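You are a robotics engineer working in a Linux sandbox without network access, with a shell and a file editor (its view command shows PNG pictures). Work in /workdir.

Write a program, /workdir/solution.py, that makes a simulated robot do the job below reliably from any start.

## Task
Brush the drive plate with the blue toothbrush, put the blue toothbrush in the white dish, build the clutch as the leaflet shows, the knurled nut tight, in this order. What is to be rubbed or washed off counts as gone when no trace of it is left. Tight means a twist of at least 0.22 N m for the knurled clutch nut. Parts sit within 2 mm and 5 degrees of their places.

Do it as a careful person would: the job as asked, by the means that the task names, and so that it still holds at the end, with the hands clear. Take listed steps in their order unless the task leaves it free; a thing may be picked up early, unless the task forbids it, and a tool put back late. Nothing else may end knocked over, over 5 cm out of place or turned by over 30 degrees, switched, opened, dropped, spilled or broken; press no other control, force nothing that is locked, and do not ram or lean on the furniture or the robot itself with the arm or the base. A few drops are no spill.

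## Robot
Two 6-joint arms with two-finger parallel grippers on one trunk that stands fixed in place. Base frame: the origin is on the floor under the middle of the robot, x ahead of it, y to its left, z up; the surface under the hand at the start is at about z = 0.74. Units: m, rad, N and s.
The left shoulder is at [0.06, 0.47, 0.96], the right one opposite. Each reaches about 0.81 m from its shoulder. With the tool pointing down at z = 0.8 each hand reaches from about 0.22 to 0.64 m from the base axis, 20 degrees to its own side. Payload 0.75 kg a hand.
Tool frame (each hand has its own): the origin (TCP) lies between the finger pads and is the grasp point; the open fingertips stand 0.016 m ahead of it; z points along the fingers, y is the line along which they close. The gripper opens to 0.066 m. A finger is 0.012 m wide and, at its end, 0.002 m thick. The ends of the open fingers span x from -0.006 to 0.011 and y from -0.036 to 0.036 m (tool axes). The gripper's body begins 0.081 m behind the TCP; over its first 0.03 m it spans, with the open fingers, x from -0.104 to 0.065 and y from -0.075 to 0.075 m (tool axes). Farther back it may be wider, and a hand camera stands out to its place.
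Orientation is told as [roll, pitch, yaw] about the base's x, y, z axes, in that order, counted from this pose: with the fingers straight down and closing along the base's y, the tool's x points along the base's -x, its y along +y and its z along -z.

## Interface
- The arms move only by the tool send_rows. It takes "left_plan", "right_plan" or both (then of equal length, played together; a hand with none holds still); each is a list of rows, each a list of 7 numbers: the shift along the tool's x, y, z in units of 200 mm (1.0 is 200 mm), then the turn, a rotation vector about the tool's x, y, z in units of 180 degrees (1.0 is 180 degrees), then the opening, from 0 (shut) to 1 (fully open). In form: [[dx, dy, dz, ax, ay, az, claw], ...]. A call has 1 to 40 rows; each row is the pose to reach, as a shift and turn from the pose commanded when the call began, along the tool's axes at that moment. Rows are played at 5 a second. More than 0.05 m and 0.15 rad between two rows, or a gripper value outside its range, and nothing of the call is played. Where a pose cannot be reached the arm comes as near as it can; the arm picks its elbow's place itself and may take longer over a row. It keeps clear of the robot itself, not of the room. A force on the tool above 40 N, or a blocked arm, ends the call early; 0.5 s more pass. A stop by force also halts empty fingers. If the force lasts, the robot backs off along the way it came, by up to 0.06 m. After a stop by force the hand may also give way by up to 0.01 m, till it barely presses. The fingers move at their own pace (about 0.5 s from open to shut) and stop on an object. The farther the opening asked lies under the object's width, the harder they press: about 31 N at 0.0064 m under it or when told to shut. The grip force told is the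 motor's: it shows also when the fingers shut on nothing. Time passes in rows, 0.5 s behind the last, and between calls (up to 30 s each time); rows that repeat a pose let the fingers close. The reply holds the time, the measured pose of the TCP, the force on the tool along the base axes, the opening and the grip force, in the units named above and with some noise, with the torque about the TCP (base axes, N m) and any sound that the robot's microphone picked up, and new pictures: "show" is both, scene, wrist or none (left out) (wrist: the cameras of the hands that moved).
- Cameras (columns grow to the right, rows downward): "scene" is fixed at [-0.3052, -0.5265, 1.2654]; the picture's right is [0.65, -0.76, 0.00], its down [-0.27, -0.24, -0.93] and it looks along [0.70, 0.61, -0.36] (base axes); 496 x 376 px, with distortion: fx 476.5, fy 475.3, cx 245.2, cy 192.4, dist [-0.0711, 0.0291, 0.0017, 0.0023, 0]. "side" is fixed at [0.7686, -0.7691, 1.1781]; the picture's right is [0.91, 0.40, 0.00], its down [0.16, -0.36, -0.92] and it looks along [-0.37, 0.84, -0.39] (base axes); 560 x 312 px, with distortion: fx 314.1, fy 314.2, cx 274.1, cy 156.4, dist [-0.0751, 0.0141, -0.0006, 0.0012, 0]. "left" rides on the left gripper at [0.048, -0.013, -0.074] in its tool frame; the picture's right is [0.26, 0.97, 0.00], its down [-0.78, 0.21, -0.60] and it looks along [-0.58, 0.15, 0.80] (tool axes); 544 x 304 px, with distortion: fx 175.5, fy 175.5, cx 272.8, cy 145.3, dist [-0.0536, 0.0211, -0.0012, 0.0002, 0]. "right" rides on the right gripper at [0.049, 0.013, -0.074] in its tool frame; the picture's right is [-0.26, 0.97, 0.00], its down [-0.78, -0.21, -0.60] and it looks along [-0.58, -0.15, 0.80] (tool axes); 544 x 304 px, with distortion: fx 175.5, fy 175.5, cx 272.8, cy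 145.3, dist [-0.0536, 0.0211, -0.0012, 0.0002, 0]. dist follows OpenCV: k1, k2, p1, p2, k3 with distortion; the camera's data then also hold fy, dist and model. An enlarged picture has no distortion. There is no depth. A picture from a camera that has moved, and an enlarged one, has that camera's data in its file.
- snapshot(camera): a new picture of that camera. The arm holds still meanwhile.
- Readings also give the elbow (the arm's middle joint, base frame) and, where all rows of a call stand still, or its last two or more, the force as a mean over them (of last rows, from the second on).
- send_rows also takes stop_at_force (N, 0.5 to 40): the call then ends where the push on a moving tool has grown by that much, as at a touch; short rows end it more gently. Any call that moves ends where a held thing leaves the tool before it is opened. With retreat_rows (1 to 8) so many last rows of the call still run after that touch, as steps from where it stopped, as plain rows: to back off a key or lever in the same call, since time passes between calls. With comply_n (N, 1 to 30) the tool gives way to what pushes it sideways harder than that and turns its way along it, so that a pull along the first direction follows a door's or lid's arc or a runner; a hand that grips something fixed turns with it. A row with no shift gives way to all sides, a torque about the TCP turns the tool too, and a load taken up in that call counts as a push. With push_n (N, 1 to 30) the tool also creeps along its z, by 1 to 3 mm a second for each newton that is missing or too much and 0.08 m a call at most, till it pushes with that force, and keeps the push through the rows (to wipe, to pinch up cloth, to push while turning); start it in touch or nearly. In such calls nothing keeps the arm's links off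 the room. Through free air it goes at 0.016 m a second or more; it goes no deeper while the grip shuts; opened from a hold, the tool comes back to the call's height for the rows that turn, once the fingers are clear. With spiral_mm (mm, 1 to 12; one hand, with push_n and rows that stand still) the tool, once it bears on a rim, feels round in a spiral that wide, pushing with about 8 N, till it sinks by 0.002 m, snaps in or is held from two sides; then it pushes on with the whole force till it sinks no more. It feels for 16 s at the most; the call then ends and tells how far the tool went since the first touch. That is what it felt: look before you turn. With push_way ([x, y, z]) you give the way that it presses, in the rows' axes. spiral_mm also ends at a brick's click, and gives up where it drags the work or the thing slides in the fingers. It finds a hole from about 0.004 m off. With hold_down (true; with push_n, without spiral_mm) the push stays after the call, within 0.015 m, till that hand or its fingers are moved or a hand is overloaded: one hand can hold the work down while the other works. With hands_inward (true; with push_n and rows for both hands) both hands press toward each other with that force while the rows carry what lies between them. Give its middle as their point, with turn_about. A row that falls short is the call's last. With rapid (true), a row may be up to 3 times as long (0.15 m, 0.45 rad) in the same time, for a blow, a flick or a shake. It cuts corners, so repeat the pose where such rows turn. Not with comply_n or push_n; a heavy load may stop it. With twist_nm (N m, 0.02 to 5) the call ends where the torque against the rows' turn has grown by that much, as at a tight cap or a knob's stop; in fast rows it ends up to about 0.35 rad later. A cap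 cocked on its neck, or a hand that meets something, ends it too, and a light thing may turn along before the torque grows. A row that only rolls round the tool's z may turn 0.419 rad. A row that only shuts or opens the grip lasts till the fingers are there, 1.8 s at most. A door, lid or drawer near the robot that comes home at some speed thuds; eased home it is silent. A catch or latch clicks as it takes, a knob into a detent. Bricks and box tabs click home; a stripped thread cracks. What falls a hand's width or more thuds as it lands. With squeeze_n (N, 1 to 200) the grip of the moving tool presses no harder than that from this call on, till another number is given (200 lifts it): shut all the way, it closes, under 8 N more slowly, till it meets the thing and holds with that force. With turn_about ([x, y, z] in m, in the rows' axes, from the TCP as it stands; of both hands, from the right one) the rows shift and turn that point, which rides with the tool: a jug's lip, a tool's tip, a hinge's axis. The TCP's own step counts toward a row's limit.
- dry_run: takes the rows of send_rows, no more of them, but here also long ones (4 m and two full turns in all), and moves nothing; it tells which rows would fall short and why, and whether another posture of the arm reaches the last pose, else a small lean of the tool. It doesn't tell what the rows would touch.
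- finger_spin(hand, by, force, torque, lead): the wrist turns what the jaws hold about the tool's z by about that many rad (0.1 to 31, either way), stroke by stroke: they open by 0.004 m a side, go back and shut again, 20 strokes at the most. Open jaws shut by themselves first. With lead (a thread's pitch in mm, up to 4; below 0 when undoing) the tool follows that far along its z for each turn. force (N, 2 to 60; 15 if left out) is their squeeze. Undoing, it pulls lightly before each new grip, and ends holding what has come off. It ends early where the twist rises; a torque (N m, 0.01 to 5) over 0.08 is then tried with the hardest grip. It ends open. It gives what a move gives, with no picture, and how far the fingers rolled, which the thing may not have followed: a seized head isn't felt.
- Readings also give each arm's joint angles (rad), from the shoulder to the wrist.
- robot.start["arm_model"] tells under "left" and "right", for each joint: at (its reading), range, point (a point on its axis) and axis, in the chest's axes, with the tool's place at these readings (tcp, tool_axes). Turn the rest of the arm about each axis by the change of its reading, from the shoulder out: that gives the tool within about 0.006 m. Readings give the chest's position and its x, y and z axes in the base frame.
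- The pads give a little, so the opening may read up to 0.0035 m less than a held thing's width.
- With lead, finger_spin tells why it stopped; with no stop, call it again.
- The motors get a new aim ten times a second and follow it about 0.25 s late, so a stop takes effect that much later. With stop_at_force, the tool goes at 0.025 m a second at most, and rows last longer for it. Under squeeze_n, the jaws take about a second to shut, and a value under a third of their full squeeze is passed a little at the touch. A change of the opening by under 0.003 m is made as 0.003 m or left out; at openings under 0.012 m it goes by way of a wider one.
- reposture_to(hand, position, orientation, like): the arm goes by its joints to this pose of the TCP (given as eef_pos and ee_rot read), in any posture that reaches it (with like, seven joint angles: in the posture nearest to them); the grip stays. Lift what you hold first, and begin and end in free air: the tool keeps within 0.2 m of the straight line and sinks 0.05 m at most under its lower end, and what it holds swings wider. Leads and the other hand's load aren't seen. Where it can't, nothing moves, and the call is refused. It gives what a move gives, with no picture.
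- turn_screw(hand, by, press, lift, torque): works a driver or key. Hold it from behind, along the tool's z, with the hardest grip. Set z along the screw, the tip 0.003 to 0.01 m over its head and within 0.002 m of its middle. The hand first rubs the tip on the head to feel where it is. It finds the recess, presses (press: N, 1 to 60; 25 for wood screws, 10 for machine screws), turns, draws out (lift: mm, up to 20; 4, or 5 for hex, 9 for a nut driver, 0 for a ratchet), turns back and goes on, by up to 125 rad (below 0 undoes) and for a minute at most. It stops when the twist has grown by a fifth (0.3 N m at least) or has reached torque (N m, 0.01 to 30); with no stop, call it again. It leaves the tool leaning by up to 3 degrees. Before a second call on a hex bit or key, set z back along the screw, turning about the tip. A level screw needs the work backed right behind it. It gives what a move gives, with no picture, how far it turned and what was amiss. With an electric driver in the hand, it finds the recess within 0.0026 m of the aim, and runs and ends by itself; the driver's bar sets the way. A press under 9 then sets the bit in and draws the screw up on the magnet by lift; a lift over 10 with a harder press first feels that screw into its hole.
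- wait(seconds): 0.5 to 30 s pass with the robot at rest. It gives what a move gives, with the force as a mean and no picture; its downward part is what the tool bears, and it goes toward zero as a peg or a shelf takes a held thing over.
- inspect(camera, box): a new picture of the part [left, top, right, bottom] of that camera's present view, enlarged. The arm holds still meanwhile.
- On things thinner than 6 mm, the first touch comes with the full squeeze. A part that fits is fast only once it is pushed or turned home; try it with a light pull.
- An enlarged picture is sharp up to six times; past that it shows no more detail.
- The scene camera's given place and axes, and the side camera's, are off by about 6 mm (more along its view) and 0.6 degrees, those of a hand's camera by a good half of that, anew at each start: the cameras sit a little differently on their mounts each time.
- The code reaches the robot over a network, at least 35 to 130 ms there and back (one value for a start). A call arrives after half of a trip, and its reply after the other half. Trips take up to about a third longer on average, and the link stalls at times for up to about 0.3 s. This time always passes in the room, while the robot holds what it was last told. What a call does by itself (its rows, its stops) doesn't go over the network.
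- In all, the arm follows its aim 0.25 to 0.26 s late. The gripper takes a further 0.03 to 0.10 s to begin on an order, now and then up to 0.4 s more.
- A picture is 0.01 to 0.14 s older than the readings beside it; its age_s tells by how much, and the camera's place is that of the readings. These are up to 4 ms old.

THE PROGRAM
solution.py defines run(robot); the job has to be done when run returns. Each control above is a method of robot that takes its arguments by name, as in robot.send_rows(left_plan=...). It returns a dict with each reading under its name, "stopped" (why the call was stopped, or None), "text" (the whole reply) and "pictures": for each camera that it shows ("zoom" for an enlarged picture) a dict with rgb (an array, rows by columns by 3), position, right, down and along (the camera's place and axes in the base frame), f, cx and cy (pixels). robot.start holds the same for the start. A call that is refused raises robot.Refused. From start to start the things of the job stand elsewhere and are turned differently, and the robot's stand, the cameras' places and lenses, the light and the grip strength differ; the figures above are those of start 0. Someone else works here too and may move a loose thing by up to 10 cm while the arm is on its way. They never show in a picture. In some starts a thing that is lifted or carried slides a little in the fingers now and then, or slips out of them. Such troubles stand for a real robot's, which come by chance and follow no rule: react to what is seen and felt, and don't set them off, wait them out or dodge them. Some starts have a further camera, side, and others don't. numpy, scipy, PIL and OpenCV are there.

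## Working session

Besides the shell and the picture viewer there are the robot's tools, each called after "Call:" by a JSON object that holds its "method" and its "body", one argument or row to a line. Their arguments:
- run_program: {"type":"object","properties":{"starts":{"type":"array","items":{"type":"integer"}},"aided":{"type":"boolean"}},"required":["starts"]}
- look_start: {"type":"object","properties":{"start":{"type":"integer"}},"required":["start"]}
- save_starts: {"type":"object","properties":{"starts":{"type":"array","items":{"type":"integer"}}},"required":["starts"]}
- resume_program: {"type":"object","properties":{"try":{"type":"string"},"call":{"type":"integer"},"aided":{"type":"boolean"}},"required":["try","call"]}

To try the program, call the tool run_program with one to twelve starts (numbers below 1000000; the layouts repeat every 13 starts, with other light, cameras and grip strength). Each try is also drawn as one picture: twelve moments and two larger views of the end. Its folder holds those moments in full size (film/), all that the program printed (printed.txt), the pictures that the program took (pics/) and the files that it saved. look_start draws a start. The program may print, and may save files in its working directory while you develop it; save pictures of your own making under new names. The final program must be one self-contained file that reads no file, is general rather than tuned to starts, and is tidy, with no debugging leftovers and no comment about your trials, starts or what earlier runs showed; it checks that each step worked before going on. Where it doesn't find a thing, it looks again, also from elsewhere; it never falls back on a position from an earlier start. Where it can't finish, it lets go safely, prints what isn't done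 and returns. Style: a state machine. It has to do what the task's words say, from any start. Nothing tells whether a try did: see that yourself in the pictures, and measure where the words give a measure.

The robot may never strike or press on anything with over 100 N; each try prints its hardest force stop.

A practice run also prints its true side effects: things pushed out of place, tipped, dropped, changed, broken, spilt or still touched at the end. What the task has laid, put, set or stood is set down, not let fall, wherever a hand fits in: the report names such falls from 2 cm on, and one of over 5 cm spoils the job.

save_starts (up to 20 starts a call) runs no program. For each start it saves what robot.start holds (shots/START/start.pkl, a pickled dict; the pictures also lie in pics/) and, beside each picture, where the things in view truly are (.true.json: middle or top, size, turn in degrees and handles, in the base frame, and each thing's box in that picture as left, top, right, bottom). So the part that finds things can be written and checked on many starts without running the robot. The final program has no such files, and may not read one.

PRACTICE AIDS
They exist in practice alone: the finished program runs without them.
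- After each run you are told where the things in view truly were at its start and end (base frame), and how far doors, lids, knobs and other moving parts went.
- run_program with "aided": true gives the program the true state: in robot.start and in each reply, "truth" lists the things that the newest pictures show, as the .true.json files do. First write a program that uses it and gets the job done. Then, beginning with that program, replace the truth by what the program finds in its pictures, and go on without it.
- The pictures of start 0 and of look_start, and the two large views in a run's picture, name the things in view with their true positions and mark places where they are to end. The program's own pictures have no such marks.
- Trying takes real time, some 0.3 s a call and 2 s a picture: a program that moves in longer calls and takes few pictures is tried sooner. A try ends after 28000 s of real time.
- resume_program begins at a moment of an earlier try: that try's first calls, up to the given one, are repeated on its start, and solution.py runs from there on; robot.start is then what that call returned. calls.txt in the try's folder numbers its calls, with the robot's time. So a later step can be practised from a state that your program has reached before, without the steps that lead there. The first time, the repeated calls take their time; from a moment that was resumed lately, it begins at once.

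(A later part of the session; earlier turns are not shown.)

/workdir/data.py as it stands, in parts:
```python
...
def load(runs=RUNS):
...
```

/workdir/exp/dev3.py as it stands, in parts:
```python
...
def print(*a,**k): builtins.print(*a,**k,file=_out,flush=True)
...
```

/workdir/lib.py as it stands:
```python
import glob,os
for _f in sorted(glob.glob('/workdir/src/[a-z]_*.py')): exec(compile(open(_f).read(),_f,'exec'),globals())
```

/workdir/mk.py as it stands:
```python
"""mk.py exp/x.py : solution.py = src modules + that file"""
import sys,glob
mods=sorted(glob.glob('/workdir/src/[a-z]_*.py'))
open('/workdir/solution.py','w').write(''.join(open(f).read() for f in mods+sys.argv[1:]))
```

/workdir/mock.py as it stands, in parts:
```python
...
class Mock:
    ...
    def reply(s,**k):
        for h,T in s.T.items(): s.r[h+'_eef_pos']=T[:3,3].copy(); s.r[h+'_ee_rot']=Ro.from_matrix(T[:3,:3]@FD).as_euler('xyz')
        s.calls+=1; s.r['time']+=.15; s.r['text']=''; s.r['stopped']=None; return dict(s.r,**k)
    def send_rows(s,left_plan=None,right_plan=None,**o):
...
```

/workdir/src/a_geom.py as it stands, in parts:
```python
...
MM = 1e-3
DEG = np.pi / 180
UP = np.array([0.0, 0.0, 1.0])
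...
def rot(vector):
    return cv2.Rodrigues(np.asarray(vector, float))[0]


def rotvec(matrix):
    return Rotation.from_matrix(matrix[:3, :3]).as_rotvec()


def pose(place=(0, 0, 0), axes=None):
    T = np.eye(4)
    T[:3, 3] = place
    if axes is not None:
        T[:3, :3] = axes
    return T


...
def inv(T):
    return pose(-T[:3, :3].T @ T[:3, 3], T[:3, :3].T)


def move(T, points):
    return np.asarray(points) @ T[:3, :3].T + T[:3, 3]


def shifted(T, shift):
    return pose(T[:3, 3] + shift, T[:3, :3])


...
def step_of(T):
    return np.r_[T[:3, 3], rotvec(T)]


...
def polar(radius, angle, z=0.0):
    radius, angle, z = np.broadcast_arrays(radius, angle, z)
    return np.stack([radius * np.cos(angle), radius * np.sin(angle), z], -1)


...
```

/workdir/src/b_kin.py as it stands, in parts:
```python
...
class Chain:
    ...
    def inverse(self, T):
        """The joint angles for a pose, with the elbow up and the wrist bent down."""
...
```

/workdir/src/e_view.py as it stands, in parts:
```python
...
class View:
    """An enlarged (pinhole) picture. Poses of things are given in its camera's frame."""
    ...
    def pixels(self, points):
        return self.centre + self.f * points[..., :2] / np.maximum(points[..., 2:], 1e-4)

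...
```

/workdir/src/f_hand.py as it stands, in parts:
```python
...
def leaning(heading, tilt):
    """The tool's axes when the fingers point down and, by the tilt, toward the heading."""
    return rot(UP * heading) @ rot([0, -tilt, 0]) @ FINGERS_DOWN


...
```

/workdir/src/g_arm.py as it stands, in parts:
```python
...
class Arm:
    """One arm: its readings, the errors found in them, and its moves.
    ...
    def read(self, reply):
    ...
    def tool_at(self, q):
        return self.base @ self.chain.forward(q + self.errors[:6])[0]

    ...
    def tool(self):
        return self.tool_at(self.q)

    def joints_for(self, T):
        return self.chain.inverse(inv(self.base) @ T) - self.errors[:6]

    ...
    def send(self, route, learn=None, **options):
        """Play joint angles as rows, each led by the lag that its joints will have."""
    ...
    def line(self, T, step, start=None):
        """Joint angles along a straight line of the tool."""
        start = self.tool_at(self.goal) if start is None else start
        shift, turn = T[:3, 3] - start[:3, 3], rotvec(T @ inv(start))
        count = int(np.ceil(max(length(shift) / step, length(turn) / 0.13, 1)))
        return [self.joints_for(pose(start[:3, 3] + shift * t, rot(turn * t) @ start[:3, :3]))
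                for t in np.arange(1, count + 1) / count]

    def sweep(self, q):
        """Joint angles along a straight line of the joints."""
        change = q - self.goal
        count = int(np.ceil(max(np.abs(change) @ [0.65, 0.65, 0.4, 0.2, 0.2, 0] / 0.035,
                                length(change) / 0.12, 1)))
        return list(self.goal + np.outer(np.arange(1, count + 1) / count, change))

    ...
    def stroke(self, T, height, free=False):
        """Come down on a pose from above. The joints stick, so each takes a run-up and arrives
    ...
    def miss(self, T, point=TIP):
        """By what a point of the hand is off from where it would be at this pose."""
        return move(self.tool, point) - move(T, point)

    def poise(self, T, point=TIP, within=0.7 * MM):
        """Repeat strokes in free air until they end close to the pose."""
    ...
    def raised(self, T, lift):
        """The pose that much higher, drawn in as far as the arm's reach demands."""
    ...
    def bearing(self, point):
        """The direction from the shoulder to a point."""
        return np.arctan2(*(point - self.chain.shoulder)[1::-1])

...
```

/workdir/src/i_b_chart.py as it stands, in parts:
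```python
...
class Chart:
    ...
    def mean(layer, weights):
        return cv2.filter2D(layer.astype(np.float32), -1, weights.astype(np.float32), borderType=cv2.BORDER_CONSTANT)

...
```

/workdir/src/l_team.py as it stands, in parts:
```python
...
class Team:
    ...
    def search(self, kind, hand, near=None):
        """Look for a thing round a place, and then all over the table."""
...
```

Call:
{"method": "run_program", "body": {
  "starts": [0],
  "aided": true
}}

```text
start 0: the program ran to its end; ended at 406 s after 279 calls; force stops 0; side effects: none; picture: runs/028_start0/film.png
truly, at the start (base frame, m): blue toothbrush middle [0.425, -0.091, 0.755], turned -1.0 degrees; drive plate middle [0.376, 0.01, 0.757], turned 92.0 degrees; brush dish top [0.516, -0.233, 0.744], turned -61.0 degrees; friction disc middle [0.624, 0.383, 0.756], turned -93.0 degrees; steel disc middle [0.602, 0.032, 0.755], turned -97.0 degrees; friction disc middle [0.5, 0.594, 0.756], turned -87.0 degrees; clutch spring middle [0.588, 0.644, 0.751], turned 51.0 degrees; clutch spring middle [0.304, 0.544, 0.751], turned 44.0 degrees; clutch spring middle [0.342, 0.492, 0.751], turned 169.0 degrees; clutch spring middle [0.517, 0.097, 0.751], turned 39.0 degrees; clutch spring middle [0.529, 0.368, 0.751], turned -132.0 degrees; clutch spring middle [0.641, 0.242, 0.751], turned 62.0 degrees; clutch spring middle [0.585, 0.112, 0.751], turned -40.0 degrees; spring cover middle [0.434, 0.395, 0.746], turned 138.0 degrees; knurled clutch nut middle [0.382, 0.213, 0.747], turned 6.0 degrees; brush rest middle [0.404, -0.091, 0.748], turned 0.0 degrees
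truly, at the end (base frame, m): blue toothbrush middle [0.425, -0.091, 0.755], turned -1.0 degrees; drive plate middle [0.376, 0.01, 0.757], turned 92.0 degrees; brush dish top [0.516, -0.233, 0.744], turned -61.0 degrees; friction disc middle [0.624, 0.383, 0.756], turned -93.0 degrees; steel disc middle [0.602, 0.032, 0.755], turned -97.0 degrees; friction disc middle [0.5, 0.594, 0.756], turned -87.0 degrees; clutch spring middle [0.588, 0.644, 0.751], turned 51.0 degrees; clutch spring middle [0.304, 0.544, 0.751], turned 44.0 degrees; clutch spring middle [0.342, 0.492, 0.751], turned 169.0 degrees; clutch spring middle [0.517, 0.097, 0.751], turned 39.0 degrees; clutch spring middle [0.529, 0.368, 0.751], turned -132.0 degrees; clutch spring middle [0.641, 0.242, 0.751], turned 62.0 degrees; clutch spring middle [0.585, 0.112, 0.751], turned -40.0 degrees; spring cover middle [0.434, 0.395, 0.746], turned 138.0 degrees; knurled clutch nut middle [0.382, 0.213, 0.747], turned 6.0 degrees; wooden rest middle [0.5, 0.594, 0.747], turned -87.0 degrees
True 
right_gripper_force: 0.0
right_joint angles: [0.433, 0.115, 0.0, 1.419, 0.014, 1.593, 1.368]
right_elbow: [0.1451, -0.431, 1.2512]
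left joints allow a turn about the tool's z of: [3.665, -2.269]
chest position: [0.0002, 0.0001, 0.9599]
chest axes: [[1.0, 0.0, 0.0], [0.0, 1.0, 0.0], [0.0, 0.0, 1.0]] [-0.16052926  1.23931226  0.19602448 -0.32612437  1.29511816  0.68821496]
False 9
right_gripper_force: 0.0
right_joint angles: [0.433, 0.108, 0.0, 1.419, 0.014, 1.592, 1.368]
right_elbow: [0.143, -0.4309, 1.252]
left joints allow a turn about the tool's z of: [3.491, -2.443]
chest position: [0.0002, 0.0001, 0.9599]
chest axes: [[1.0, 0.0, 0.0], [0.0, 1.0, 0.0], [0.0, 0.0, 1.0]] [-2.50000000e-01  4.93776468e-01  1.52253170e+00  1.08495128e-05
  9.51526629e-01 -7.63327958e-04]
```

```bash
cd /workdir && cat > z3.py <<'E'
from lib import *
import pickle
np.set_printoptions(precision=2,suppress=True,linewidth=200,floatmode='fixed',sign=' ')
pics,log=pickle.load(open('runs/028_start0/log.pkl','rb'))
tags=list(dict.fromkeys(r[0] for r in log))
for t in tags:
    rs=[r for r in log if r[0]==t]; e=np.array([(r[3]-r[2])/DEG for r in rs]); p=np.array([r[5][:3,3]-r[4][:3,3] for r in rs])*1e3
    print('%-14s'%t,'mean',e[1:].mean(0),'sd',e[1:].std(0),'xyz sd',p[1:].std(0),sum(r[6] is not None for r in rs))
    if 'roll' in t: print('    j5',e[:,5])
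    if 'swing' in t: print('    j0',e[:,0])
ims=[]
for z,T,w in pics:
    v=View(z); im=(np.clip((z['rgb'][:,:,::-1]/255.)**.6*300,0,255)).astype(np.uint8).copy(); P=lambda X:np.round(v.pixels(move(inv(v.told)@T,np.array(X)*MM))).astype(int)
    ax=0 if len(ims)<2 else 1
    for a in range(-100,101,20):
        p=P([np.eye(3)[ax]*a+[0,0,20],np.eye(3)[ax]*a+[0,0,-140]]); cv2.line(im,tuple(p[0]),tuple(p[1]),(0,255,255) if a==0 else (0,120,120),1)
    for a in range(-140,21,20):
        p=P([np.eye(3)[ax]*-100+[0,0,a],np.eye(3)[ax]*100+[0,0,a]]); cv2.line(im,tuple(p[0]),tuple(p[1]),(0,255,255) if a==0 else (0,120,120),1)
    ims.append(cv2.resize(im[:,130:430],None,fx=1.7,fy=1.7,interpolation=cv2.INTER_CUBIC))
cv2.imwrite('v/a.png',np.vstack([np.hstack(ims[:2]),np.hstack(ims[2:])]))
E
python3 z3.py
```

```text
far go         mean [ nan  nan  nan  nan  nan  nan] sd [ nan  nan  nan  nan  nan  nan] xyz sd [ nan  nan  nan] 0
far still      mean [ 0.01 -1.70  4.09  0.63 -1.97  0.80] sd [ 0.00  0.29  0.60  0.04  0.34  0.11] xyz sd [ 0.06  0.05  0.00] 0
far roll       mean [-0.03 -2.37  5.47  0.29 -2.92  0.68] sd [ 0.06  1.29  2.53  0.15  1.25  0.33] xyz sd [ 0.72  0.52  0.54] 0
    j5 [ 1.17  0.15  0.26  1.10  0.99  1.32  0.73  0.54  0.65  1.09  0.49  0.52  0.47  0.56]
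far rollx      mean [-0.01 -7.92 18.55 -0.54 -9.16  3.11] sd [ 0.03  0.36  0.68  0.10  0.45  0.22] xyz sd [ 0.83  0.37  4.13] 0
    j5 [ 3.25  3.20  3.29  3.00  2.87  3.26  3.22  3.24  3.34  3.13  2.98  3.17  3.19  2.91  2.89  2.76  3.43  2.89  3.38  3.55  3.07  3.15  2.86  2.74]
far rollstep   mean [-0.05 -8.33 18.68 -0.50 -9.32  3.10] sd [ 0.02  0.11  0.79  0.13  0.51  0.23] xyz sd [ 0.94  0.29  3.83] 0
    j5 [ 2.62  3.04  2.86  2.77  2.66  3.37  3.41  3.22  3.15  3.05  2.97  3.53  3.42  3.28  3.15  3.14  3.10  3.00  2.91  2.81]
far swingx     mean [ 0.01 -8.11 18.66 -0.54 -9.36  3.32] sd [ 0.10  0.31  1.02  0.13  0.53  0.25] xyz sd [ 1.59  1.07  5.52] 0
    j0 [-0.18  0.03 -0.02  0.12  0.08 -0.20  0.02 -0.10  0.08  0.08 -0.14 -0.03 -0.04  0.05  0.06  0.03  0.17  0.07  0.05  0.07  0.12  0.01 -0.11 -0.19]
far updown     mean [-0.21 -3.88  2.54  1.17  1.98 -1.26] sd [ 0.02  1.71  2.73  0.21  3.03  0.94] xyz sd [  4.75   0.76  21.15] 0
far updownslow mean [ -0.22 -11.30   1.67   1.75   9.45  -3.77] sd [ 0.02  1.79  1.12  0.14  1.84  0.75] xyz sd [  5.53   1.23  17.97] 0
far joints     mean [ -0.33 -19.34   9.07   1.87   7.97  -3.48] sd [ 0.09  1.10  2.30  0.14  1.26  0.39] xyz sd [ 0.68  0.67  0.92] 0
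mid go         mean [ nan  nan  nan  nan  nan  nan] sd [ nan  nan  nan  nan  nan  nan] xyz sd [ nan  nan  nan] 0
mid still      mean [ 0.02 -0.80  0.64 -0.07 -0.84  0.35] sd [ 0.00  0.00  0.00  0.00  0.00  0.01] xyz sd [ 0.00  0.04  0.00] 0
mid roll       mean [-0.14 -0.75  0.66  0.18 -0.59 -0.32] sd [ 0.05  0.02  0.06  0.09  0.14  0.19] xyz sd [ 0.32  0.39  0.27] 0
    j5 [-0.13 -0.21 -0.13 -0.46 -0.13 -0.10 -0.32 -0.36 -0.24 -0.37 -0.27 -0.20 -0.84 -0.48]
mid rollx      mean [-0.17 -0.71  0.63  0.16 -0.59 -0.27] sd [ 0.03  0.02  0.07  0.08  0.12  0.16] xyz sd [ 0.37  0.28  0.36] 0
    j5 [-0.37 -0.38 -0.01  0.00 -0.50 -0.38 -0.32 -0.64 -0.33 -0.20 -0.17 -0.18 -0.03 -0.51 -0.18 -0.30 -0.43 -0.32 -0.27 -0.37 -0.09 -0.10 -0.36 -0.20]
mid rollstep   mean [-0.21 -0.67  0.46  0.23 -0.38 -0.32] sd [ 0.06  0.01  0.04  0.15  0.08  0.22] xyz sd [ 0.19  0.10  0.09] 0
    j5 [-0.32 -0.42 -0.12 -0.08 -0.19 -0.29  0.02 -0.08 -0.18 -0.28 -0.38 -0.20 -0.17 -0.27 -0.38 -0.42 -0.52 -0.62 -0.72 -0.86]
mid swingx     mean [-0.23 -0.63  0.48  0.17 -0.51 -0.05] sd [ 0.13  0.03  0.16  0.16  0.12  0.16] xyz sd [ 0.86  0.90  0.78] 0
    j0 [-0.48 -0.42 -0.24 -0.35 -0.31 -0.51 -0.37 -0.15 -0.23 -0.25 -0.35 -0.12 -0.33 -0.29 -0.20 -0.16 -0.13 -0.09  0.04 -0.11 -0.11 -0.20 -0.37 -0.06]
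mid updown     mean [-0.24 -1.06  0.15  0.18 -0.37 -0.17] sd [ 0.05  0.08  0.23  0.04  0.17  0.06] xyz sd [ 0.58  0.49  0.69] 0
mid updownslow mean [-0.26 -1.08  0.19  0.26 -0.35 -0.24] sd [ 0.03  0.07  0.11  0.04  0.10  0.05] xyz sd [ 0.31  0.22  0.50] 0
mid joints     mean [-0.29 -1.21  0.32 -0.09 -0.50 -0.15] sd [ 0.13  0.10  0.21  0.16  0.21  0.18] xyz sd [ 0.53  0.92  0.99] 0/workdir/z3.py:8: RuntimeWarning: Mean of empty slice.
  print('%-14s'%t,'mean',e[1:].mean(0),'sd',e[1:].std(0),'xyz sd',p[1:].std(0),sum(r[6] is not None for r in rs))
numpy/_core/_methods.py:136: RuntimeWarning: invalid value encountered in divide
  ret = um.true_divide(
numpy/_core/_methods.py:222: RuntimeWarning: Degrees of freedom <= 0 for slice
  ret = _var(a, axis=axis, dtype=dtype, out=out, ddof=ddof,
numpy/_core/_methods.py:180: RuntimeWarning: invalid value encountered in divide
  arrmean = um.true_divide(arrmean, div, out=arrmean,
numpy/_core/_methods.py:211: RuntimeWarning: invalid value encountered in divide
  ret = um.true_divide(
```

View /workdir/v/a.png

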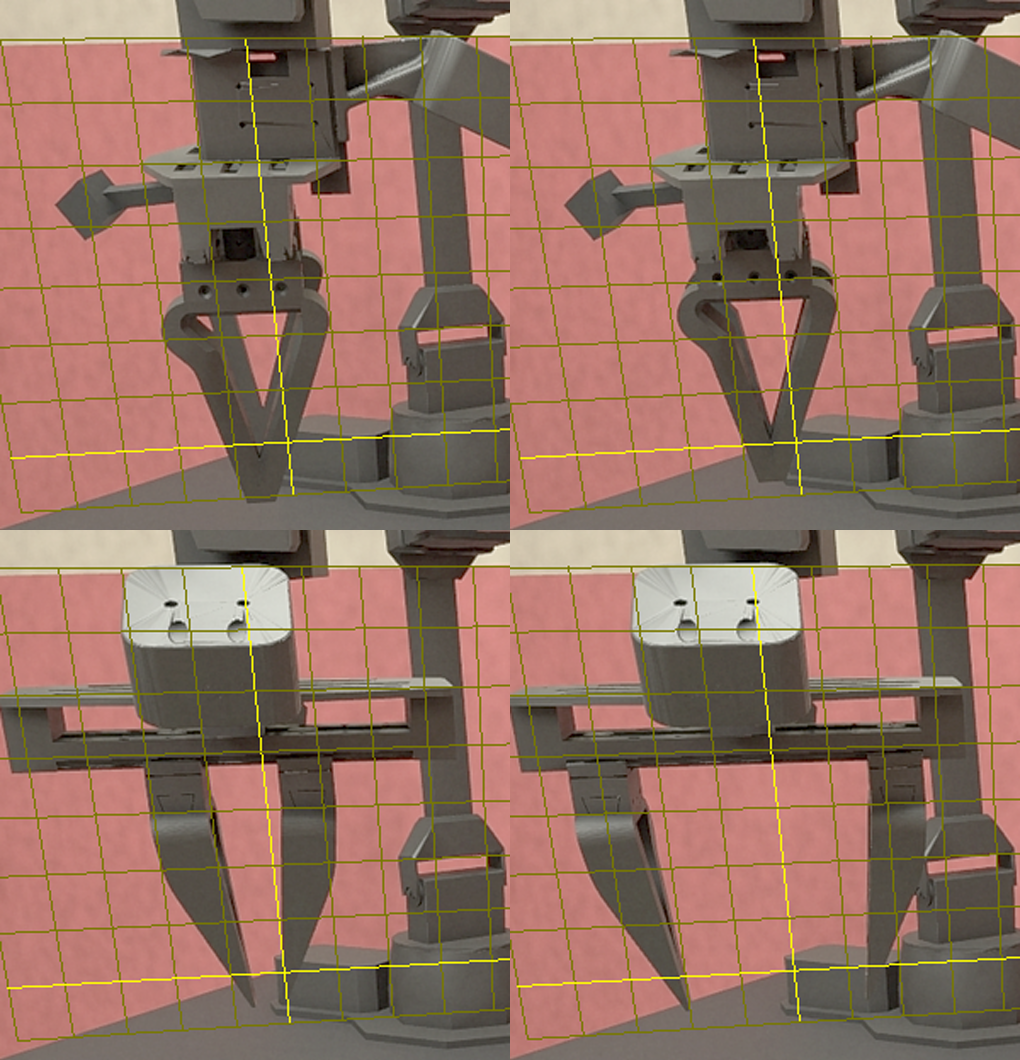

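```bash
cd /workdir && cat > z4.py <<'E'
from lib import *
import pickle,sys
np.set_printoptions(precision=2,suppress=True,linewidth=200,floatmode='fixed',sign=' ')
for run in ('026_start24','026_start33'):
    L=pickle.load(open(f'runs/{run}/log.pkl','rb')); M=[m for m in L['moves'] if m['hand']=='left']
    print(run,len(M),'stops at',[round(m['t']) for m in M if not m['ok']][:12])
    for m in M[::len(M)//14]: print('  %5.0f'%m['t'],m['lag'][:,0]/DEG,m['q']/DEG//1)
pics,log=pickle.load(open('runs/028_start0/log.pkl','rb'))
import re
for r in log:
    if r[0] in('mid roll','mid rollstep'):
        tq=np.array(eval(re.search(r'left_torque: (\[.*?\])',r[7]).group(1))); f=np.array(eval(re.search(r'left_wrist_force: (\[.*?\])',r[7]).group(1)))
        print(r[0][4:],(r[3]-r[2])/DEG,step_of(inv(r[4])@r[5])/[MM,MM,MM,DEG,DEG,DEG],tq@r[4][:3,:3],f)
print(log[-1][7])
E
python3 z4.py
```

```text
026_start24 334 stops at [1714, 1730]
     22 [ 0.00 -0.50  0.05  0.00 -0.18  0.00] [-21.00 -37.00 137.00   1.00  69.00 -18.00]
    806 [-0.10 -0.50  0.32 -0.55 -0.42  0.29] [21.00 45.00 75.00 -6.00 46.00 25.00]
    994 [-0.08 -0.67  0.86 -0.07 -0.90  0.00] [51.00 59.00 51.00 -5.00 51.00 27.00]
   1048 [-0.05 -0.50  0.21 -0.51 -0.10  0.48] [-6.00 44.00 66.00 -2.00 67.00  4.00]
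   1106 [ 0.02 -0.49  0.52  0.02 -0.57  0.15] [33.00 46.00 54.00 -1.00 78.00  7.00]
   1161 [-0.21 -0.62  0.39 -0.69 -0.39  0.22] [38.00 43.00 65.00 -3.00 68.00 -4.00]
   1216 [-0.04 -0.69  0.67 -0.50 -0.51  0.33] [30.00 46.00 61.00 -3.00 68.00  4.00]
   1268 [-0.04 -0.62  0.49 -0.31 -0.37  0.17] [31.00 40.00 73.00 -2.00 63.00  5.00]
   1322 [-0.18 -0.69  0.16 -0.65 -0.39 -0.03] [ -8.00  28.00 101.00  -2.00  47.00  -5.00]
   1383 [-0.09 -0.55  0.05 -0.83 -0.03  0.56] [  8.00  32.00 102.00  -2.00  42.00  -3.00]
   1447 [-0.26 -0.32  0.26 -0.52 -0.15  0.24] [  19.00   18.00  131.00   11.00   34.00 -138.00]
   1508 [-0.06 -0.88  0.71 -0.29 -0.48  0.04] [34.00 45.00 59.00 -2.00 72.00 -7.00]
   1560 [-0.03 -0.86  0.58 -0.33 -0.43 -0.04] [34.00 45.00 59.00 -2.00 73.00 -7.00]
   1632 [-0.04 -1.01  0.87 -0.40 -0.64  0.11] [ 33.00  44.00  61.00  -2.00  71.00 139.00]
   1714 [-0.02 -0.91  0.70 -0.46 -0.43  0.08] [  34.00   44.00   61.00   -2.00   71.00 -123.00]
026_start33 388 stops at [1750, 1761]
     23 [ 0.00 -0.50  0.05  0.00 -0.18  0.00] [-21.00 -37.00 137.00   1.00  69.00 -18.00]
    693 [-0.02 -0.29  0.43 -0.43 -0.40  0.12] [ 30.00  45.00  57.00   6.00  67.00 -13.00]
    884 [ 0.08 -0.44  0.66 -0.12 -0.51  0.13] [ 30.00  44.00  70.00  10.00  46.00 -32.00]
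    953 [ 0.15 -0.55  1.01 -0.18 -0.86  0.25] [ 34.00  48.00  59.00   3.00  73.00  66.00]
   1022 [ 0.11 -0.54  0.70  0.03 -0.55  0.05] [38.00 45.00 66.00  8.00 57.00 -7.00]
   1087 [ 0.01 -1.11  0.52 -0.17 -0.39  0.14] [38.00 46.00 55.00 -4.00 70.00 56.00]
   1152 [ 0.04 -0.94  0.68 -0.59 -0.68 -0.07] [ 8.00 56.00 50.00  6.00 54.00 -7.00]
   1216 [-0.08 -0.59  0.45 -0.41 -0.60  0.21] [ 33.00  45.00  62.00   3.00  71.00   5.00]
   1284 [ 0.00 -0.74  0.86  0.15 -0.59 -0.08] [37.00 45.00 64.00  4.00 68.00 -7.00]
   1366 [-0.18 -0.38  0.27 -0.54 -0.07  0.38] [  9.00  20.00 126.00 -10.00  37.00 126.00]
   1442 [-0.18 -0.34  0.53 -1.22 -0.31  0.89] [  2.00  15.00 127.00 -16.00  47.00 138.00]
   1514 [ 0.08 -0.96  1.00 -0.19 -0.71  0.17] [ 36.00  44.00  64.00   2.00  60.00   8.00]
   1582 [ 0.00 -1.25  1.46  0.21 -0.94 -0.04] [  35.00   51.00   45.00    4.00   81.00  134.00]
   1668 [ 0.04 -1.07  1.25  0.13 -0.63 -0.21] [  35.00   52.00   45.00    4.00   80.00  134.00]
   1751 [ 0.08 -1.16  1.32  0.11 -0.63 -0.07] [  35.00   52.00   47.00    4.00   79.00  124.00]
roll [-0.00 -0.77  0.56  0.03 -0.51 -0.13] [-0.43 -0.04 -3.99  0.02 -0.71  0.11] [ 0.02  0.15  0.01] [ 0.70  0.00  0.60]
roll [-0.08 -0.72  0.56  0.23 -0.32 -0.21] [ 0.35  0.04 -3.62  0.17 -0.49  0.00] [ 0.01  0.11 -0.01] [-0.80 -0.30  0.90]
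roll [-0.10 -0.71  0.53  0.15 -0.42 -0.13] [-0.17  0.43 -3.63  0.10 -0.60 -0.06] [ 0.01  0.05 -0.00] [-1.40  0.40  0.30]
roll [-0.11 -0.76  0.63  0.22 -0.59 -0.46] [-0.24  0.30 -3.61  0.16 -0.71  0.23] [-0.06  0.11  0.08] [-0.90 -0.60  0.20]
roll [-0.07 -0.75  0.62  0.09 -0.58 -0.13] [-0.26  0.40 -3.61  0.06 -0.71  0.00] [ 0.01  0.12  0.01] [-0.40 -0.30  0.30]
roll [-0.13 -0.79  0.64  0.14 -0.62 -0.10] [-0.39  0.69 -3.89  0.09 -0.77 -0.11] [ 0.03  0.11  0.03] [ 2.80  0.60  0.20]
roll [-0.14 -0.79  0.65  0.31 -0.46 -0.32] [ 0.25  0.33 -3.80  0.23 -0.60  0.00] [ 0.04  0.14 -0.05] [ 1.60  0.10  0.50]
roll [-0.13 -0.73  0.70  0.20 -0.74 -0.36] [-0.22  0.60 -3.11  0.14 -0.77  0.11] [ 0.01  0.14 -0.02] [ 3.40  1.20  0.00]
roll [-0.14 -0.75  0.71  0.17 -0.84 -0.24] [-0.59  0.71 -3.25  0.11 -0.89  0.00] [-0.01  0.11  0.03] [ 2.10  0.50  1.00]
roll [-0.14 -0.75  0.73  0.20 -0.69 -0.37] [ 0.06  0.67 -3.16  0.14 -0.71  0.11] [-0.02  0.02 -0.01] [-2.30 -0.60 -0.40]
roll [-0.13 -0.76  0.73  0.06 -0.69 -0.27] [ 0.08  0.99 -3.16  0.02 -0.71  0.11] [-0.01  0.02  0.03] [ 0.00 -0.10  0.20]
roll [-0.18 -0.78  0.75  0.04 -0.69 -0.20] [ 0.16  1.42 -3.28  0.00 -0.71  0.00] [-0.02  0.10 -0.01] [-1.50  0.00 -0.10]
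roll [-0.24 -0.74  0.70  0.36 -0.55 -0.84] [ 0.37  1.06 -3.21  0.24 -0.60  0.40] [-0.05 -0.14  0.02] [-1.90 -0.30 -0.80]
roll [-0.24 -0.75  0.69  0.22 -0.54 -0.48] [ 0.35  1.47 -3.31  0.14 -0.60  0.11] [-0.02 -0.02  0.05] [-0.30 -1.50 -0.20]
rollstep [-0.17 -0.72  0.54  0.19 -0.54 -0.32] [-0.57  0.95 -3.73  0.14 -0.72  0.04] [-0.04 -0.02  0.02] [-1.20 -0.20 -0.40]
rollstep [-0.17 -0.71  0.51  0.19 -0.52 -0.42] [-0.66  0.93 -3.72  0.14 -0.72  0.14] [-0.01  0.08  0.03] [-0.90 -0.60  0.30]
rollstep [-0.20 -0.67  0.45  0.24 -0.44 -0.12] [-0.69  1.02 -3.71  0.18 -0.66 -0.21] [ 0.02 -0.07 -0.00] [-1.20  0.30  0.80]
rollstep [-0.15 -0.67  0.44  0.08 -0.43 -0.08] [-0.69  1.02 -3.71  0.06 -0.66 -0.11] [ 0.02 -0.00 -0.05] [ 0.20  0.00 -0.10]
rollstep [-0.15 -0.68  0.48  0.08 -0.46 -0.19] [-0.58  1.05 -3.63  0.06 -0.66 -0.01] [ 0.05 -0.05 -0.05] [ 0.20 -0.40  0.60]
rollstep [-0.15 -0.68  0.48  0.08 -0.46 -0.29] [-0.59  1.05 -3.63  0.06 -0.66  0.09] [ 0.00 -0.05 -0.02] [ 0.30  0.10  0.60]
rollstep [-0.17 -0.67  0.45  0.13 -0.39  0.02] [-0.49  1.07 -3.65  0.10 -0.61 -0.26] [ 0.03  0.00 -0.05] [ 0.10  0.30  0.40]
rollstep [-0.17 -0.66  0.46  0.13 -0.41 -0.08] [-0.48  1.07 -3.55  0.10 -0.61 -0.16] [ 0.06 -0.00 -0.05] [ 0.20 -0.40  0.20]
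rollstep [-0.17 -0.68  0.49  0.13 -0.42 -0.18] [-0.38  1.10 -3.57  0.10 -0.61 -0.06] [-0.01  0.01 -0.02] [ 0.80 -0.20  0.00]
rollstep [-0.17 -0.68  0.49  0.13 -0.42 -0.28] [-0.39  1.10 -3.57  0.10 -0.61  0.04] [ 0.02 -0.09 -0.02] [-1.60 -0.30 -0.80]
rollstep [-0.17 -0.68  0.49  0.13 -0.42 -0.38] [-0.39  1.10 -3.57  0.10 -0.61  0.14] [ 0.02 -0.11 -0.00] [-1.70 -0.30 -0.20]
rollstep [-0.19 -0.68  0.49  0.20 -0.43 -0.20] [-0.39  1.10 -3.57  0.15 -0.61 -0.10] [-0.00 -0.09  0.01] [-3.10 -1.10 -1.00]
rollstep [-0.19 -0.70  0.52  0.17 -0.44 -0.17] [-0.30  1.13 -3.58  0.13 -0.61 -0.11] [ 0.05 -0.12 -0.02] [-1.20  0.20 -1.00]
rollstep [-0.18 -0.67  0.47  0.17 -0.29 -0.27] [-0.08  1.09 -3.62  0.13 -0.50 -0.01] [ 0.01 -0.10 -0.00] [-3.00 -0.30 -0.70]
rollstep [-0.19 -0.68  0.45  0.18 -0.28 -0.38] [-0.13  1.18 -3.71  0.13 -0.50  0.09] [ 0.01 -0.08 -0.04] [-2.80 -1.00 -0.50]
rollstep [-0.30 -0.67  0.43  0.48 -0.28 -0.42] [-0.26  1.25 -3.69  0.36 -0.50 -0.15] [-0.05  0.12  0.02] [ 0.70  0.00 -0.20]
rollstep [-0.30 -0.67  0.43  0.48 -0.28 -0.52] [-0.26  1.25 -3.69  0.36 -0.50 -0.05] [-0.06  0.03  0.02] [-1.30 -0.30 -1.20]
rollstep [-0.30 -0.67  0.43  0.48 -0.28 -0.62] [-0.26  1.25 -3.69  0.36 -0.50  0.05] [-0.06 -0.03  0.02] [-0.80 -0.80 -0.40]
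rollstep [-0.30 -0.66  0.40  0.48 -0.26 -0.72] [-0.37  1.22 -3.77  0.36 -0.50  0.15] [-0.02 -0.10  0.07] [-3.80 -1.90 -0.40]
rollstep [-0.33 -0.65  0.37  0.48 -0.23 -0.86] [-0.48  1.50 -3.86  0.36 -0.50  0.25] [-0.05 -0.03  0.04] [-1.10 -1.80  0.50]
time: 405.9
left_eef_pos: [0.5447, 0.5958, 0.8787]
left_ee_rot: [0.002, -0.197, 0.251]
left_wrist_force: [0.2, 0.5, 1.9]
left_torque: [-0.03, 0.12, 0.0]
left_width: 0.0202
left_gripper_force: 0.0
left_joint angles: [-0.253, 0.471, 0.0, 1.531, -0.002, 0.944, -0.003]
left_elbow: [0.2431, 0.518, 1.2]
right_eef_pos: [0.4183, -0.3016, 1.065]
right_ee_rot: [0.023, 0.009, -0.935]
right_wrist_force: [0.7, -0.6, 0.5]
right_torque: [0.0, -0.03, 0.0]
right_width: 0.0659
right_gripper_force: 0.0
right_joint angles: [0.433, 0.108, 0.0, 1.419, 0.014, 1.592, 1.368]
right_elbow: [0.143, -0.4309, 1.252]
left joints allow a turn about the tool's z of: [2.967, -2.967]
chest position: [0.0002, 0.0001, 0.9599]
chest axes: [[1.0, 0.0, 0.0], [0.0, 1.0, 0.0], [0.0, 0.0, 1.0]]
```

```bash
cd /workdir && cat > z4.py <<'E'
from lib import *
import pickle,sys,re
np.set_printoptions(precision=2,suppress=True,linewidth=200,floatmode='fixed',sign=' ')
pics,log=pickle.load(open('runs/028_start0/log.pkl','rb'))
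g=lambda r,k:np.array(eval(re.search(r'left_'+k+r': (\[.*?\])',r[7]).group(1)))
for t in dict.fromkeys(r[0] for r in log if 'mid' in r[0] and 'go' not in r[0]):
    rs=[r for r in log if r[0]==t]; J=np.array([g(r,'joint angles')[[0,1,3,4,5,6]] for r in rs]); A=np.array([r[2] for r in rs]); Q=np.array([r[3] for r in rs])
    print('%-14s'%t,'joint-aim',((J-A)/DEG)[1:].mean(0),'sd',((J-A)/DEG)[1:].std(0),'ik-joint',((Q-J)/DEG)[1:].mean(0),'sd',((Q-J)/DEG)[1:].std(0))
for r in log:
    if r[0] in('mid rollstep',): print(g(r,'joint angles')[[0,1,3,4,5,6]]*1e3//1,g(r,'eef_pos')*1e3,g(r,'ee_rot')*1e3//1)
E
python3 z4.py
```

```text
mid still      joint-aim [ 0.00 -0.79  0.54 -0.00 -0.79  0.22] sd [ 0.00  0.00  0.00  0.00  0.06  0.00] ik-joint [ 0.02 -0.01  0.10 -0.07 -0.05  0.13] sd [ 0.00  0.00  0.00  0.00  0.06  0.01]
mid roll       joint-aim [-0.11 -0.75  0.61  0.15 -0.56 -0.29] sd [ 0.06  0.05  0.07  0.07  0.12  0.18] ik-joint [-0.03  0.00  0.05  0.04 -0.03 -0.02] sd [ 0.04  0.06  0.05  0.04  0.03  0.05]
mid rollx      joint-aim [-0.17 -0.66  0.61  0.15 -0.57 -0.26] sd [ 0.00  0.00  0.09  0.07  0.11  0.14] ik-joint [-0.00 -0.05  0.02  0.01 -0.02 -0.02] sd [ 0.03  0.02  0.05  0.06  0.07  0.08]
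mid rollstep   joint-aim [-0.20 -0.66  0.44  0.21 -0.35 -0.34] sd [ 0.05  0.00  0.04  0.16  0.07  0.23] ik-joint [-0.01 -0.01  0.02  0.03 -0.02  0.02] sd [ 0.02  0.01  0.03  0.05  0.05  0.06]
mid swingx     joint-aim [-0.25 -0.62  0.44  0.16 -0.49 -0.04] sd [ 0.13  0.02  0.15  0.17  0.11  0.13] ik-joint [ 0.01 -0.01  0.04  0.01 -0.02 -0.01] sd [ 0.03  0.03  0.05  0.07  0.06  0.09]
mid updown     joint-aim [-0.25 -1.09  0.15  0.17 -0.38 -0.17] sd [ 0.05  0.07  0.21  0.00  0.15  0.06] ik-joint [ 0.01  0.03 -0.01  0.01  0.01  0.00] sd [ 0.03  0.04  0.05  0.04  0.05  0.05]
mid updownslow joint-aim [-0.28 -1.10  0.15  0.25 -0.34 -0.19] sd [ 0.03  0.07  0.10  0.05  0.11  0.06] ik-joint [ 0.01  0.01  0.03  0.01 -0.01 -0.05] sd [ 0.03  0.03  0.03  0.05  0.05  0.03]
mid joints     joint-aim [-0.29 -1.21  0.30 -0.08 -0.48 -0.17] sd [ 0.12  0.11  0.20  0.15  0.21  0.16] ik-joint [ 0.00  0.01  0.03 -0.01 -0.02  0.01] sd [ 0.05  0.04  0.03  0.04  0.05  0.07]
[-253.00  482.00 1531.00    3.00  944.00   19.00] [ 544.00  594.60  873.70] [  -7.00 -187.00  276.00]
[-253.00  482.00 1531.00    3.00  944.00   19.00] [ 544.10  594.60  873.70] [  -7.00 -187.00  276.00]
[-253.00  482.00 1531.00    2.00  944.00   28.00] [ 544.10  594.70  873.70] [  -9.00 -186.00  284.00]
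[-253.00  482.00 1531.00    2.00  944.00   28.00] [ 544.10  594.70  873.70] [  -7.00 -186.00  284.00]
[-253.00  482.00 1531.00    2.00  944.00   28.00] [ 544.00  594.70  873.60] [  -7.00 -186.00  284.00]
[-253.00  482.00 1531.00    2.00  944.00   28.00] [ 544.00  594.70  873.60] [  -7.00 -186.00  284.00]
[-253.00  482.00 1531.00    2.00  944.00   35.00] [ 543.90  594.70  873.60] [  -9.00 -185.00  292.00]
[-253.00  482.00 1531.00    2.00  944.00   35.00] [ 543.90  594.70  873.50] [  -9.00 -185.00  292.00]
[-253.00  482.00 1531.00    2.00  944.00   35.00] [ 543.80  594.70  873.50] [  -9.00 -185.00  292.00]
[-253.00  482.00 1531.00    2.00  944.00   35.00] [ 543.80  594.70  873.50] [  -9.00 -185.00  292.00]
[-253.00  482.00 1531.00    2.00  944.00   35.00] [ 543.80  594.70  873.50] [  -9.00 -185.00  292.00]
[-253.00  482.00 1531.00    2.00  944.00   44.00] [ 543.80  594.70  873.50] [ -11.00 -185.00  298.00]
[-253.00  482.00 1531.00    2.00  946.00   44.00] [ 543.70  594.70  873.50] [ -11.00 -185.00  300.00]
[-253.00  482.00 1531.00    2.00  946.00   44.00] [ 543.50  594.60  873.50] [ -11.00 -183.00  300.00]
[-253.00  482.00 1531.00    2.00  948.00   44.00] [ 543.50  594.70  873.60] [ -11.00 -183.00  300.00]
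[-255.00  482.00 1531.00    7.00  946.00   44.00] [ 543.60  594.80  873.60] [ -16.00 -183.00  306.00]
[-255.00  482.00 1531.00    7.00  946.00   44.00] [ 543.60  594.80  873.60] [ -16.00 -183.00  306.00]
[-255.00  482.00 1531.00    9.00  946.00   44.00] [ 543.60  594.80  873.60] [ -16.00 -183.00  306.00]
[-255.00  482.00 1529.00    9.00  946.00   44.00] [ 543.70  594.80  873.70] [ -16.00 -183.00  306.00]
[-255.00  482.00 1529.00    9.00  946.00   44.00] [ 543.70  595.10  873.80] [ -16.00 -183.00  306.00]
```

```bash
cd /workdir && cat > exp/e12.py <<'E'

import pickle
log=[]
def run(robot):
    try: go(robot)
    finally: pickle.dump(log,open('log.pkl','wb'))
def go(robot):
    L=Arm(robot,'left')
    def raw(tag,poses,**o):
        rows=[[*(step_of(inv(L.aim)@a)/[.2,.2,.2,np.pi,np.pi,np.pi]).tolist(),.3] for a in poses]
        r=robot.send_rows(left_plan=rows,**o); L.read(r); L.aim=poses[-1]
        log.append((tag,r['time'],poses[-1],L.told,r['left_joint angles'],r['left_torque'],r['left_wrist_force'],r['stopped']))
    L.claw=.3; T=pose(L.chain.shoulder+[.42,0,-.09],leaning(0,0)); L.send(L.sweep(L.chain.inverse(T))); raw('go',[T]*3)
    Z=lambda a:pose(T[:3,3],rot(UP*a*DEG)@T[:3,:3]); Y=lambda y:shifted(T,[0,y*MM,0])
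    for F,n,A,d in((Z,'z',3,.05),(Y,'y',8,.1)):
        raw(n+'pre',[F(-A)]*2+[T]*2)
        for k in range(45): raw(n+'stair',[F(k*d)])
        for k in range(16): raw(n+'back',[F(-A)]*2+[T]*2)
        for k in range(10): raw(n+'away',[F(-A)]*2); raw(n+'two',[T]*2); raw(n+'then',[T]*2)
        for k in range(10): raw(n+'tail',[F(-A)]*2+[T]*8)
        for k in range(12): raw(n+'ramp',[F(-A)]*2+[F(-A*u) for u in (.5,.25,.12,.06,.03)]+[T])
E
python3 mk.py exp/e12.py
```

```text
(no output)
```

Call:
{"method": "run_program", "body": {
  "starts": [13],
  "aided": true
}}

```text
start 13: the program ran to its end; ended at 280 s after 230 calls; force stops 0; side effects: none; picture: runs/029_start13/film.png
truly, at the start (base frame, m): blue toothbrush middle [0.425, -0.091, 0.755], turned -1.0 degrees; drive plate middle [0.376, 0.01, 0.757], turned 92.0 degrees; brush dish top [0.516, -0.233, 0.744], turned -61.0 degrees; friction disc middle [0.624, 0.383, 0.756], turned -93.0 degrees; steel disc middle [0.602, 0.032, 0.755], turned -97.0 degrees; friction disc middle [0.5, 0.594, 0.756], turned -87.0 degrees; clutch spring middle [0.304, 0.544, 0.751], turned 44.0 degrees; clutch spring middle [0.342, 0.492, 0.751], turned 169.0 degrees; clutch spring middle [0.517, 0.097, 0.751], turned 39.0 degrees; clutch spring middle [0.529, 0.368, 0.751], turned -132.0 degrees; clutch spring middle [0.641, 0.242, 0.751], turned 62.0 degrees; clutch spring middle [0.585, 0.112, 0.751], turned -40.0 degrees; spring cover middle [0.434, 0.395, 0.746], turned 138.0 degrees; knurled clutch nut middle [0.382, 0.213, 0.747], turned 6.0 degrees; brush rest middle [0.404, -0.091, 0.748], turned 0.0 degrees; wooden rest middle [0.624, 0.383, 0.747], turned -93.0 degrees
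truly, at the end (base frame, m): blue toothbrush middle [0.425, -0.091, 0.755], turned -1.0 degrees; drive plate middle [0.376, 0.01, 0.757], turned 92.0 degrees; brush dish top [0.516, -0.233, 0.744], turned -61.0 degrees; friction disc middle [0.624, 0.383, 0.756], turned -93.0 degrees; steel disc middle [0.602, 0.032, 0.755], turned -97.0 degrees; friction disc middle [0.5, 0.594, 0.756], turned -87.0 degrees; clutch spring middle [0.304, 0.544, 0.751], turned 44.0 degrees; clutch spring middle [0.342, 0.492, 0.751], turned 169.0 degrees; clutch spring middle [0.517, 0.097, 0.751], turned 39.0 degrees; clutch spring middle [0.529, 0.368, 0.751], turned -132.0 degrees; clutch spring middle [0.641, 0.242, 0.751], turned 62.0 degrees; clutch spring middle [0.585, 0.112, 0.751], turned -40.0 degrees; spring cover middle [0.434, 0.395, 0.746], turned 138.0 degrees; knurled clutch nut middle [0.382, 0.213, 0.747], turned 6.0 degrees; wooden rest middle [0.5, 0.594, 0.747], turned -87.0 degrees; wooden rest middle [0.624, 0.383, 0.747], turned -93.0 degrees
```

```bash
cd /workdir && cat > z5.py <<'E'
from lib import *
import pickle,sys,re
log=pickle.load(open('runs/029_start13/log.pkl','rb')); T=log[0][2]
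f=lambda v:' '.join('%.2f'%x for x in v)
for t in dict.fromkeys(r[0] for r in log[1:]):
    rs=[r for r in log if r[0]==t]
    if 'pre' in t or 'away' in t: continue
    if t[0]=='z': print(t,f([rotvec(r[3]@inv(T))[2]/DEG for r in rs])); print('    tq',f([r[5][2] for r in rs])) if t=='zback' else 0
    else: print(t,f([(r[3]-T)[1,3]*1e3 for r in rs]))
E
python3 z5.py
```

```text
zstair 0.11 0.11 0.11 0.11 0.11 0.11 0.11 0.11 0.11 0.57 0.57 0.57 0.57 0.57 0.57 0.57 0.57 0.57 0.80 0.80 0.80 0.80 0.80 0.80 0.97 0.97 0.97 1.43 1.43 1.43 1.43 1.43 1.43 1.43 1.43 1.72 1.72 1.72 1.72 1.72 1.78 1.78 1.78 1.78 2.18
zback -0.29 -0.11 0.17 -0.23 -0.23 -0.29 -0.29 -0.11 -0.23 -0.23 -0.29 -0.29 -0.23 -0.23 0.11 -0.29
    tq -0.03 -0.01 -0.01 -0.01 -0.02 -0.03 0.01 -0.02 0.01 0.00 0.01 -0.01 -0.01 0.01 -0.01 0.00
ztwo -0.29 -0.11 -0.29 0.00 -0.11 0.00 -0.11 -0.17 -0.23 -0.11
zthen -0.29 -0.11 -0.29 0.00 -0.11 0.00 -0.11 -0.17 -0.23 -0.11
ztail -0.11 -0.11 0.00 -0.11 -0.17 -0.29 -0.29 -0.11 -0.11 -0.17
zramp -0.29 -0.29 -0.23 -0.23 -0.29 -0.11 -0.23 -0.00 -0.23 -0.40 -0.23 -0.34
ystair -2.30 -2.20 -2.20 -2.20 -2.20 -2.20 -2.10 -2.00 -2.00 -2.00 -2.00 -1.90 -1.90 -1.40 -1.40 -1.40 -1.40 -1.40 -1.30 -1.30 -1.20 -1.20 -1.20 -1.20 -1.20 -1.10 0.50 0.60 0.60 0.60 0.60 0.60 0.60 0.60 0.60 0.60 0.70 0.70 0.70 1.20 1.20 1.20 1.20 1.20 1.30
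yback -2.10 -2.40 -2.40 -2.60 -2.30 -2.90 -2.10 -2.50 -2.50 -2.60 -1.70 -1.60 -2.00 -2.40 -2.80 -1.90
ytwo -2.30 -2.50 -2.60 -2.80 -2.10 -2.30 -2.80 -2.50 -1.60 -2.40
ythen -2.30 -2.50 -2.60 -2.80 -2.10 -2.30 -2.80 -2.50 -1.60 -2.40
ytail -2.50 -2.40 -2.20 -2.10 -2.20 -2.40 -2.40 -2.20 -2.70 -2.00
yramp -3.40 -2.90 -3.20 -3.10 -3.40 -3.30 -3.20 -3.30 -3.50 -3.00 -3.00 -2.70
```

```bash
cd /workdir && python3 - <<'E'
import pickle,numpy as np
for run,t in(('026_start27',964),('026_start29',766),('026_start27',1034)):
    L=pickle.load(open(f'runs/{run}/log.pkl','rb')); m=min(L['moves'],key=lambda m:abs(m['t']-t)); print(np.round(m['route'][-1],3).tolist())
E
cat > exp/e13.py <<'E'

import pickle
log=[]
def run(robot):
    try: go(robot)
    finally: pickle.dump(log,open('log.pkl','wb'))
def go(robot):
    L=Arm(robot,'left'); rng=np.random.default_rng(int(abs(robot.start['left_eef_pos'][0])*1e4))
    def raw(poses):
        rows=[[*(step_of(inv(L.aim)@a)/[.2,.2,.2,np.pi,np.pi,np.pi]).tolist(),.3] for a in poses]
        r=robot.send_rows(left_plan=rows); L.read(r); L.aim=poses[-1]
    L.claw=.3; base=Arm.RUN_UP.copy()
    for name,q in(('far',QF),('mid',QM)):
        q=np.r_[-.2,q[1:]]; T0=L.tool_at(q); L.goal=L.q; L.send(L.sweep(L.joints_for(L.raised(T0,30*MM))),learn=1); L.poise(T0)
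        r=polar(1,L.bearing(T0[:3,3])); t=np.cross(UP,r)
        def joint(run):
            def f(T): L.RUN_UP=run; L.stroke(T,10*MM)
            return f
        def cart(way):
            def f(T):
                A=shifted(A0,T[:3,3]-T0[:3,3]); raw([shifted(A,(r*a+t*b+UP*c)*MM) for a,b,c in way])
            return f
        Z=lambda *z:[(0,0,v) for v in z]
        D={'cur':joint(base),'big':joint(np.array([.6,.6,.9,.9,.9,.9])*DEG),
           'slow':cart([(0,5,15),(0,5,30),(0,5,30),(0,2,22),(0,0,14)]+Z(9,5,2.5,1,0,0)),
           'fast':cart([(0,5,15),(0,5,30),(0,5,30),(0,0,20)]+Z(10,0,0)),
           'diag':cart([(0,5,15),(1.5,7,30),(1.5,7,30),(1.2,5,22),(.8,3,14),(.5,2,9),(.3,1,4.5)]+Z(0,0)),
           'out':cart([(0,5,15),(-4,5,30),(-4,5,30),(-3,2,22),(-2,0,14),(-1.3,0,9),(-.7,0,4.5)]+Z(0,0)),
           'in':cart([(0,5,15),(4,5,25),(4,5,25),(3,2,19),(2.2,0,14),(1.5,0,9),(.8,0,4.5)]+Z(0,0))}
        for d,f in D.items():
            if d=='slow': L.RUN_UP=base; L.stroke(T0,10*MM); A0=L.aim
            for k in range(21):
                T=shifted(T0,rng.uniform(-1.5,1.5,3)*MM); t0=L.reply['time']; f(T); e=L.miss(T)
                log.append((name,d,np.array([e@r,e@t,e[2]]),rotvec(L.tool@inv(T)),L.q-L.joints_for(T),L.reply['time']-t0,L.reply['stopped']))
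E
```

```text
[0.681, 1.121, 0.594, -0.423, 1.097, 0.802]
[0.64, 0.876, 1.018, 0.122, 0.957, -0.23]
[0.702, 0.975, 0.913, -0.628, 0.84, 1.027]
```

```bash
cd /workdir && sed -i 's/^log=\[\]/log=[]; QF=[0.681, 1.121, 0.594, -0.423, 1.097, 0.802]; QM=[0.64, 0.876, 1.018, 0.122, 0.957, -0.23]/' exp/e13.py && python3 mk.py exp/e13.py && cat > z5.py <<'E'
from lib import *
import pickle,sys,glob
np.set_printoptions(precision=2,suppress=True,linewidth=200,floatmode='fixed',sign=' ')
logs=[pickle.load(open(f,'rb')) for f in glob.glob(f'runs/{sys.argv[1]}_*/log.pkl')]
for key in dict.fromkeys(r[:2] for r in logs[0]):
    R=[[r for r in log if r[:2]==key][1:] for log in logs]; sd=lambda i,u:np.sqrt(np.mean([np.var([r[i] for r in rs],0) for rs in R],0))/u
    print('%-4s %-6s'%key,'sd rtz',sd(2,MM),'rot',sd(3,DEG),'q',sd(4,DEG),'mean',np.mean([r[2] for r in R[0]],0)*1e3,'%.1fs'%np.mean([r[5] for r in R[0]]),sum(r[6] is not None for rs in R for r in rs))
E
```

```text
(no output)
```

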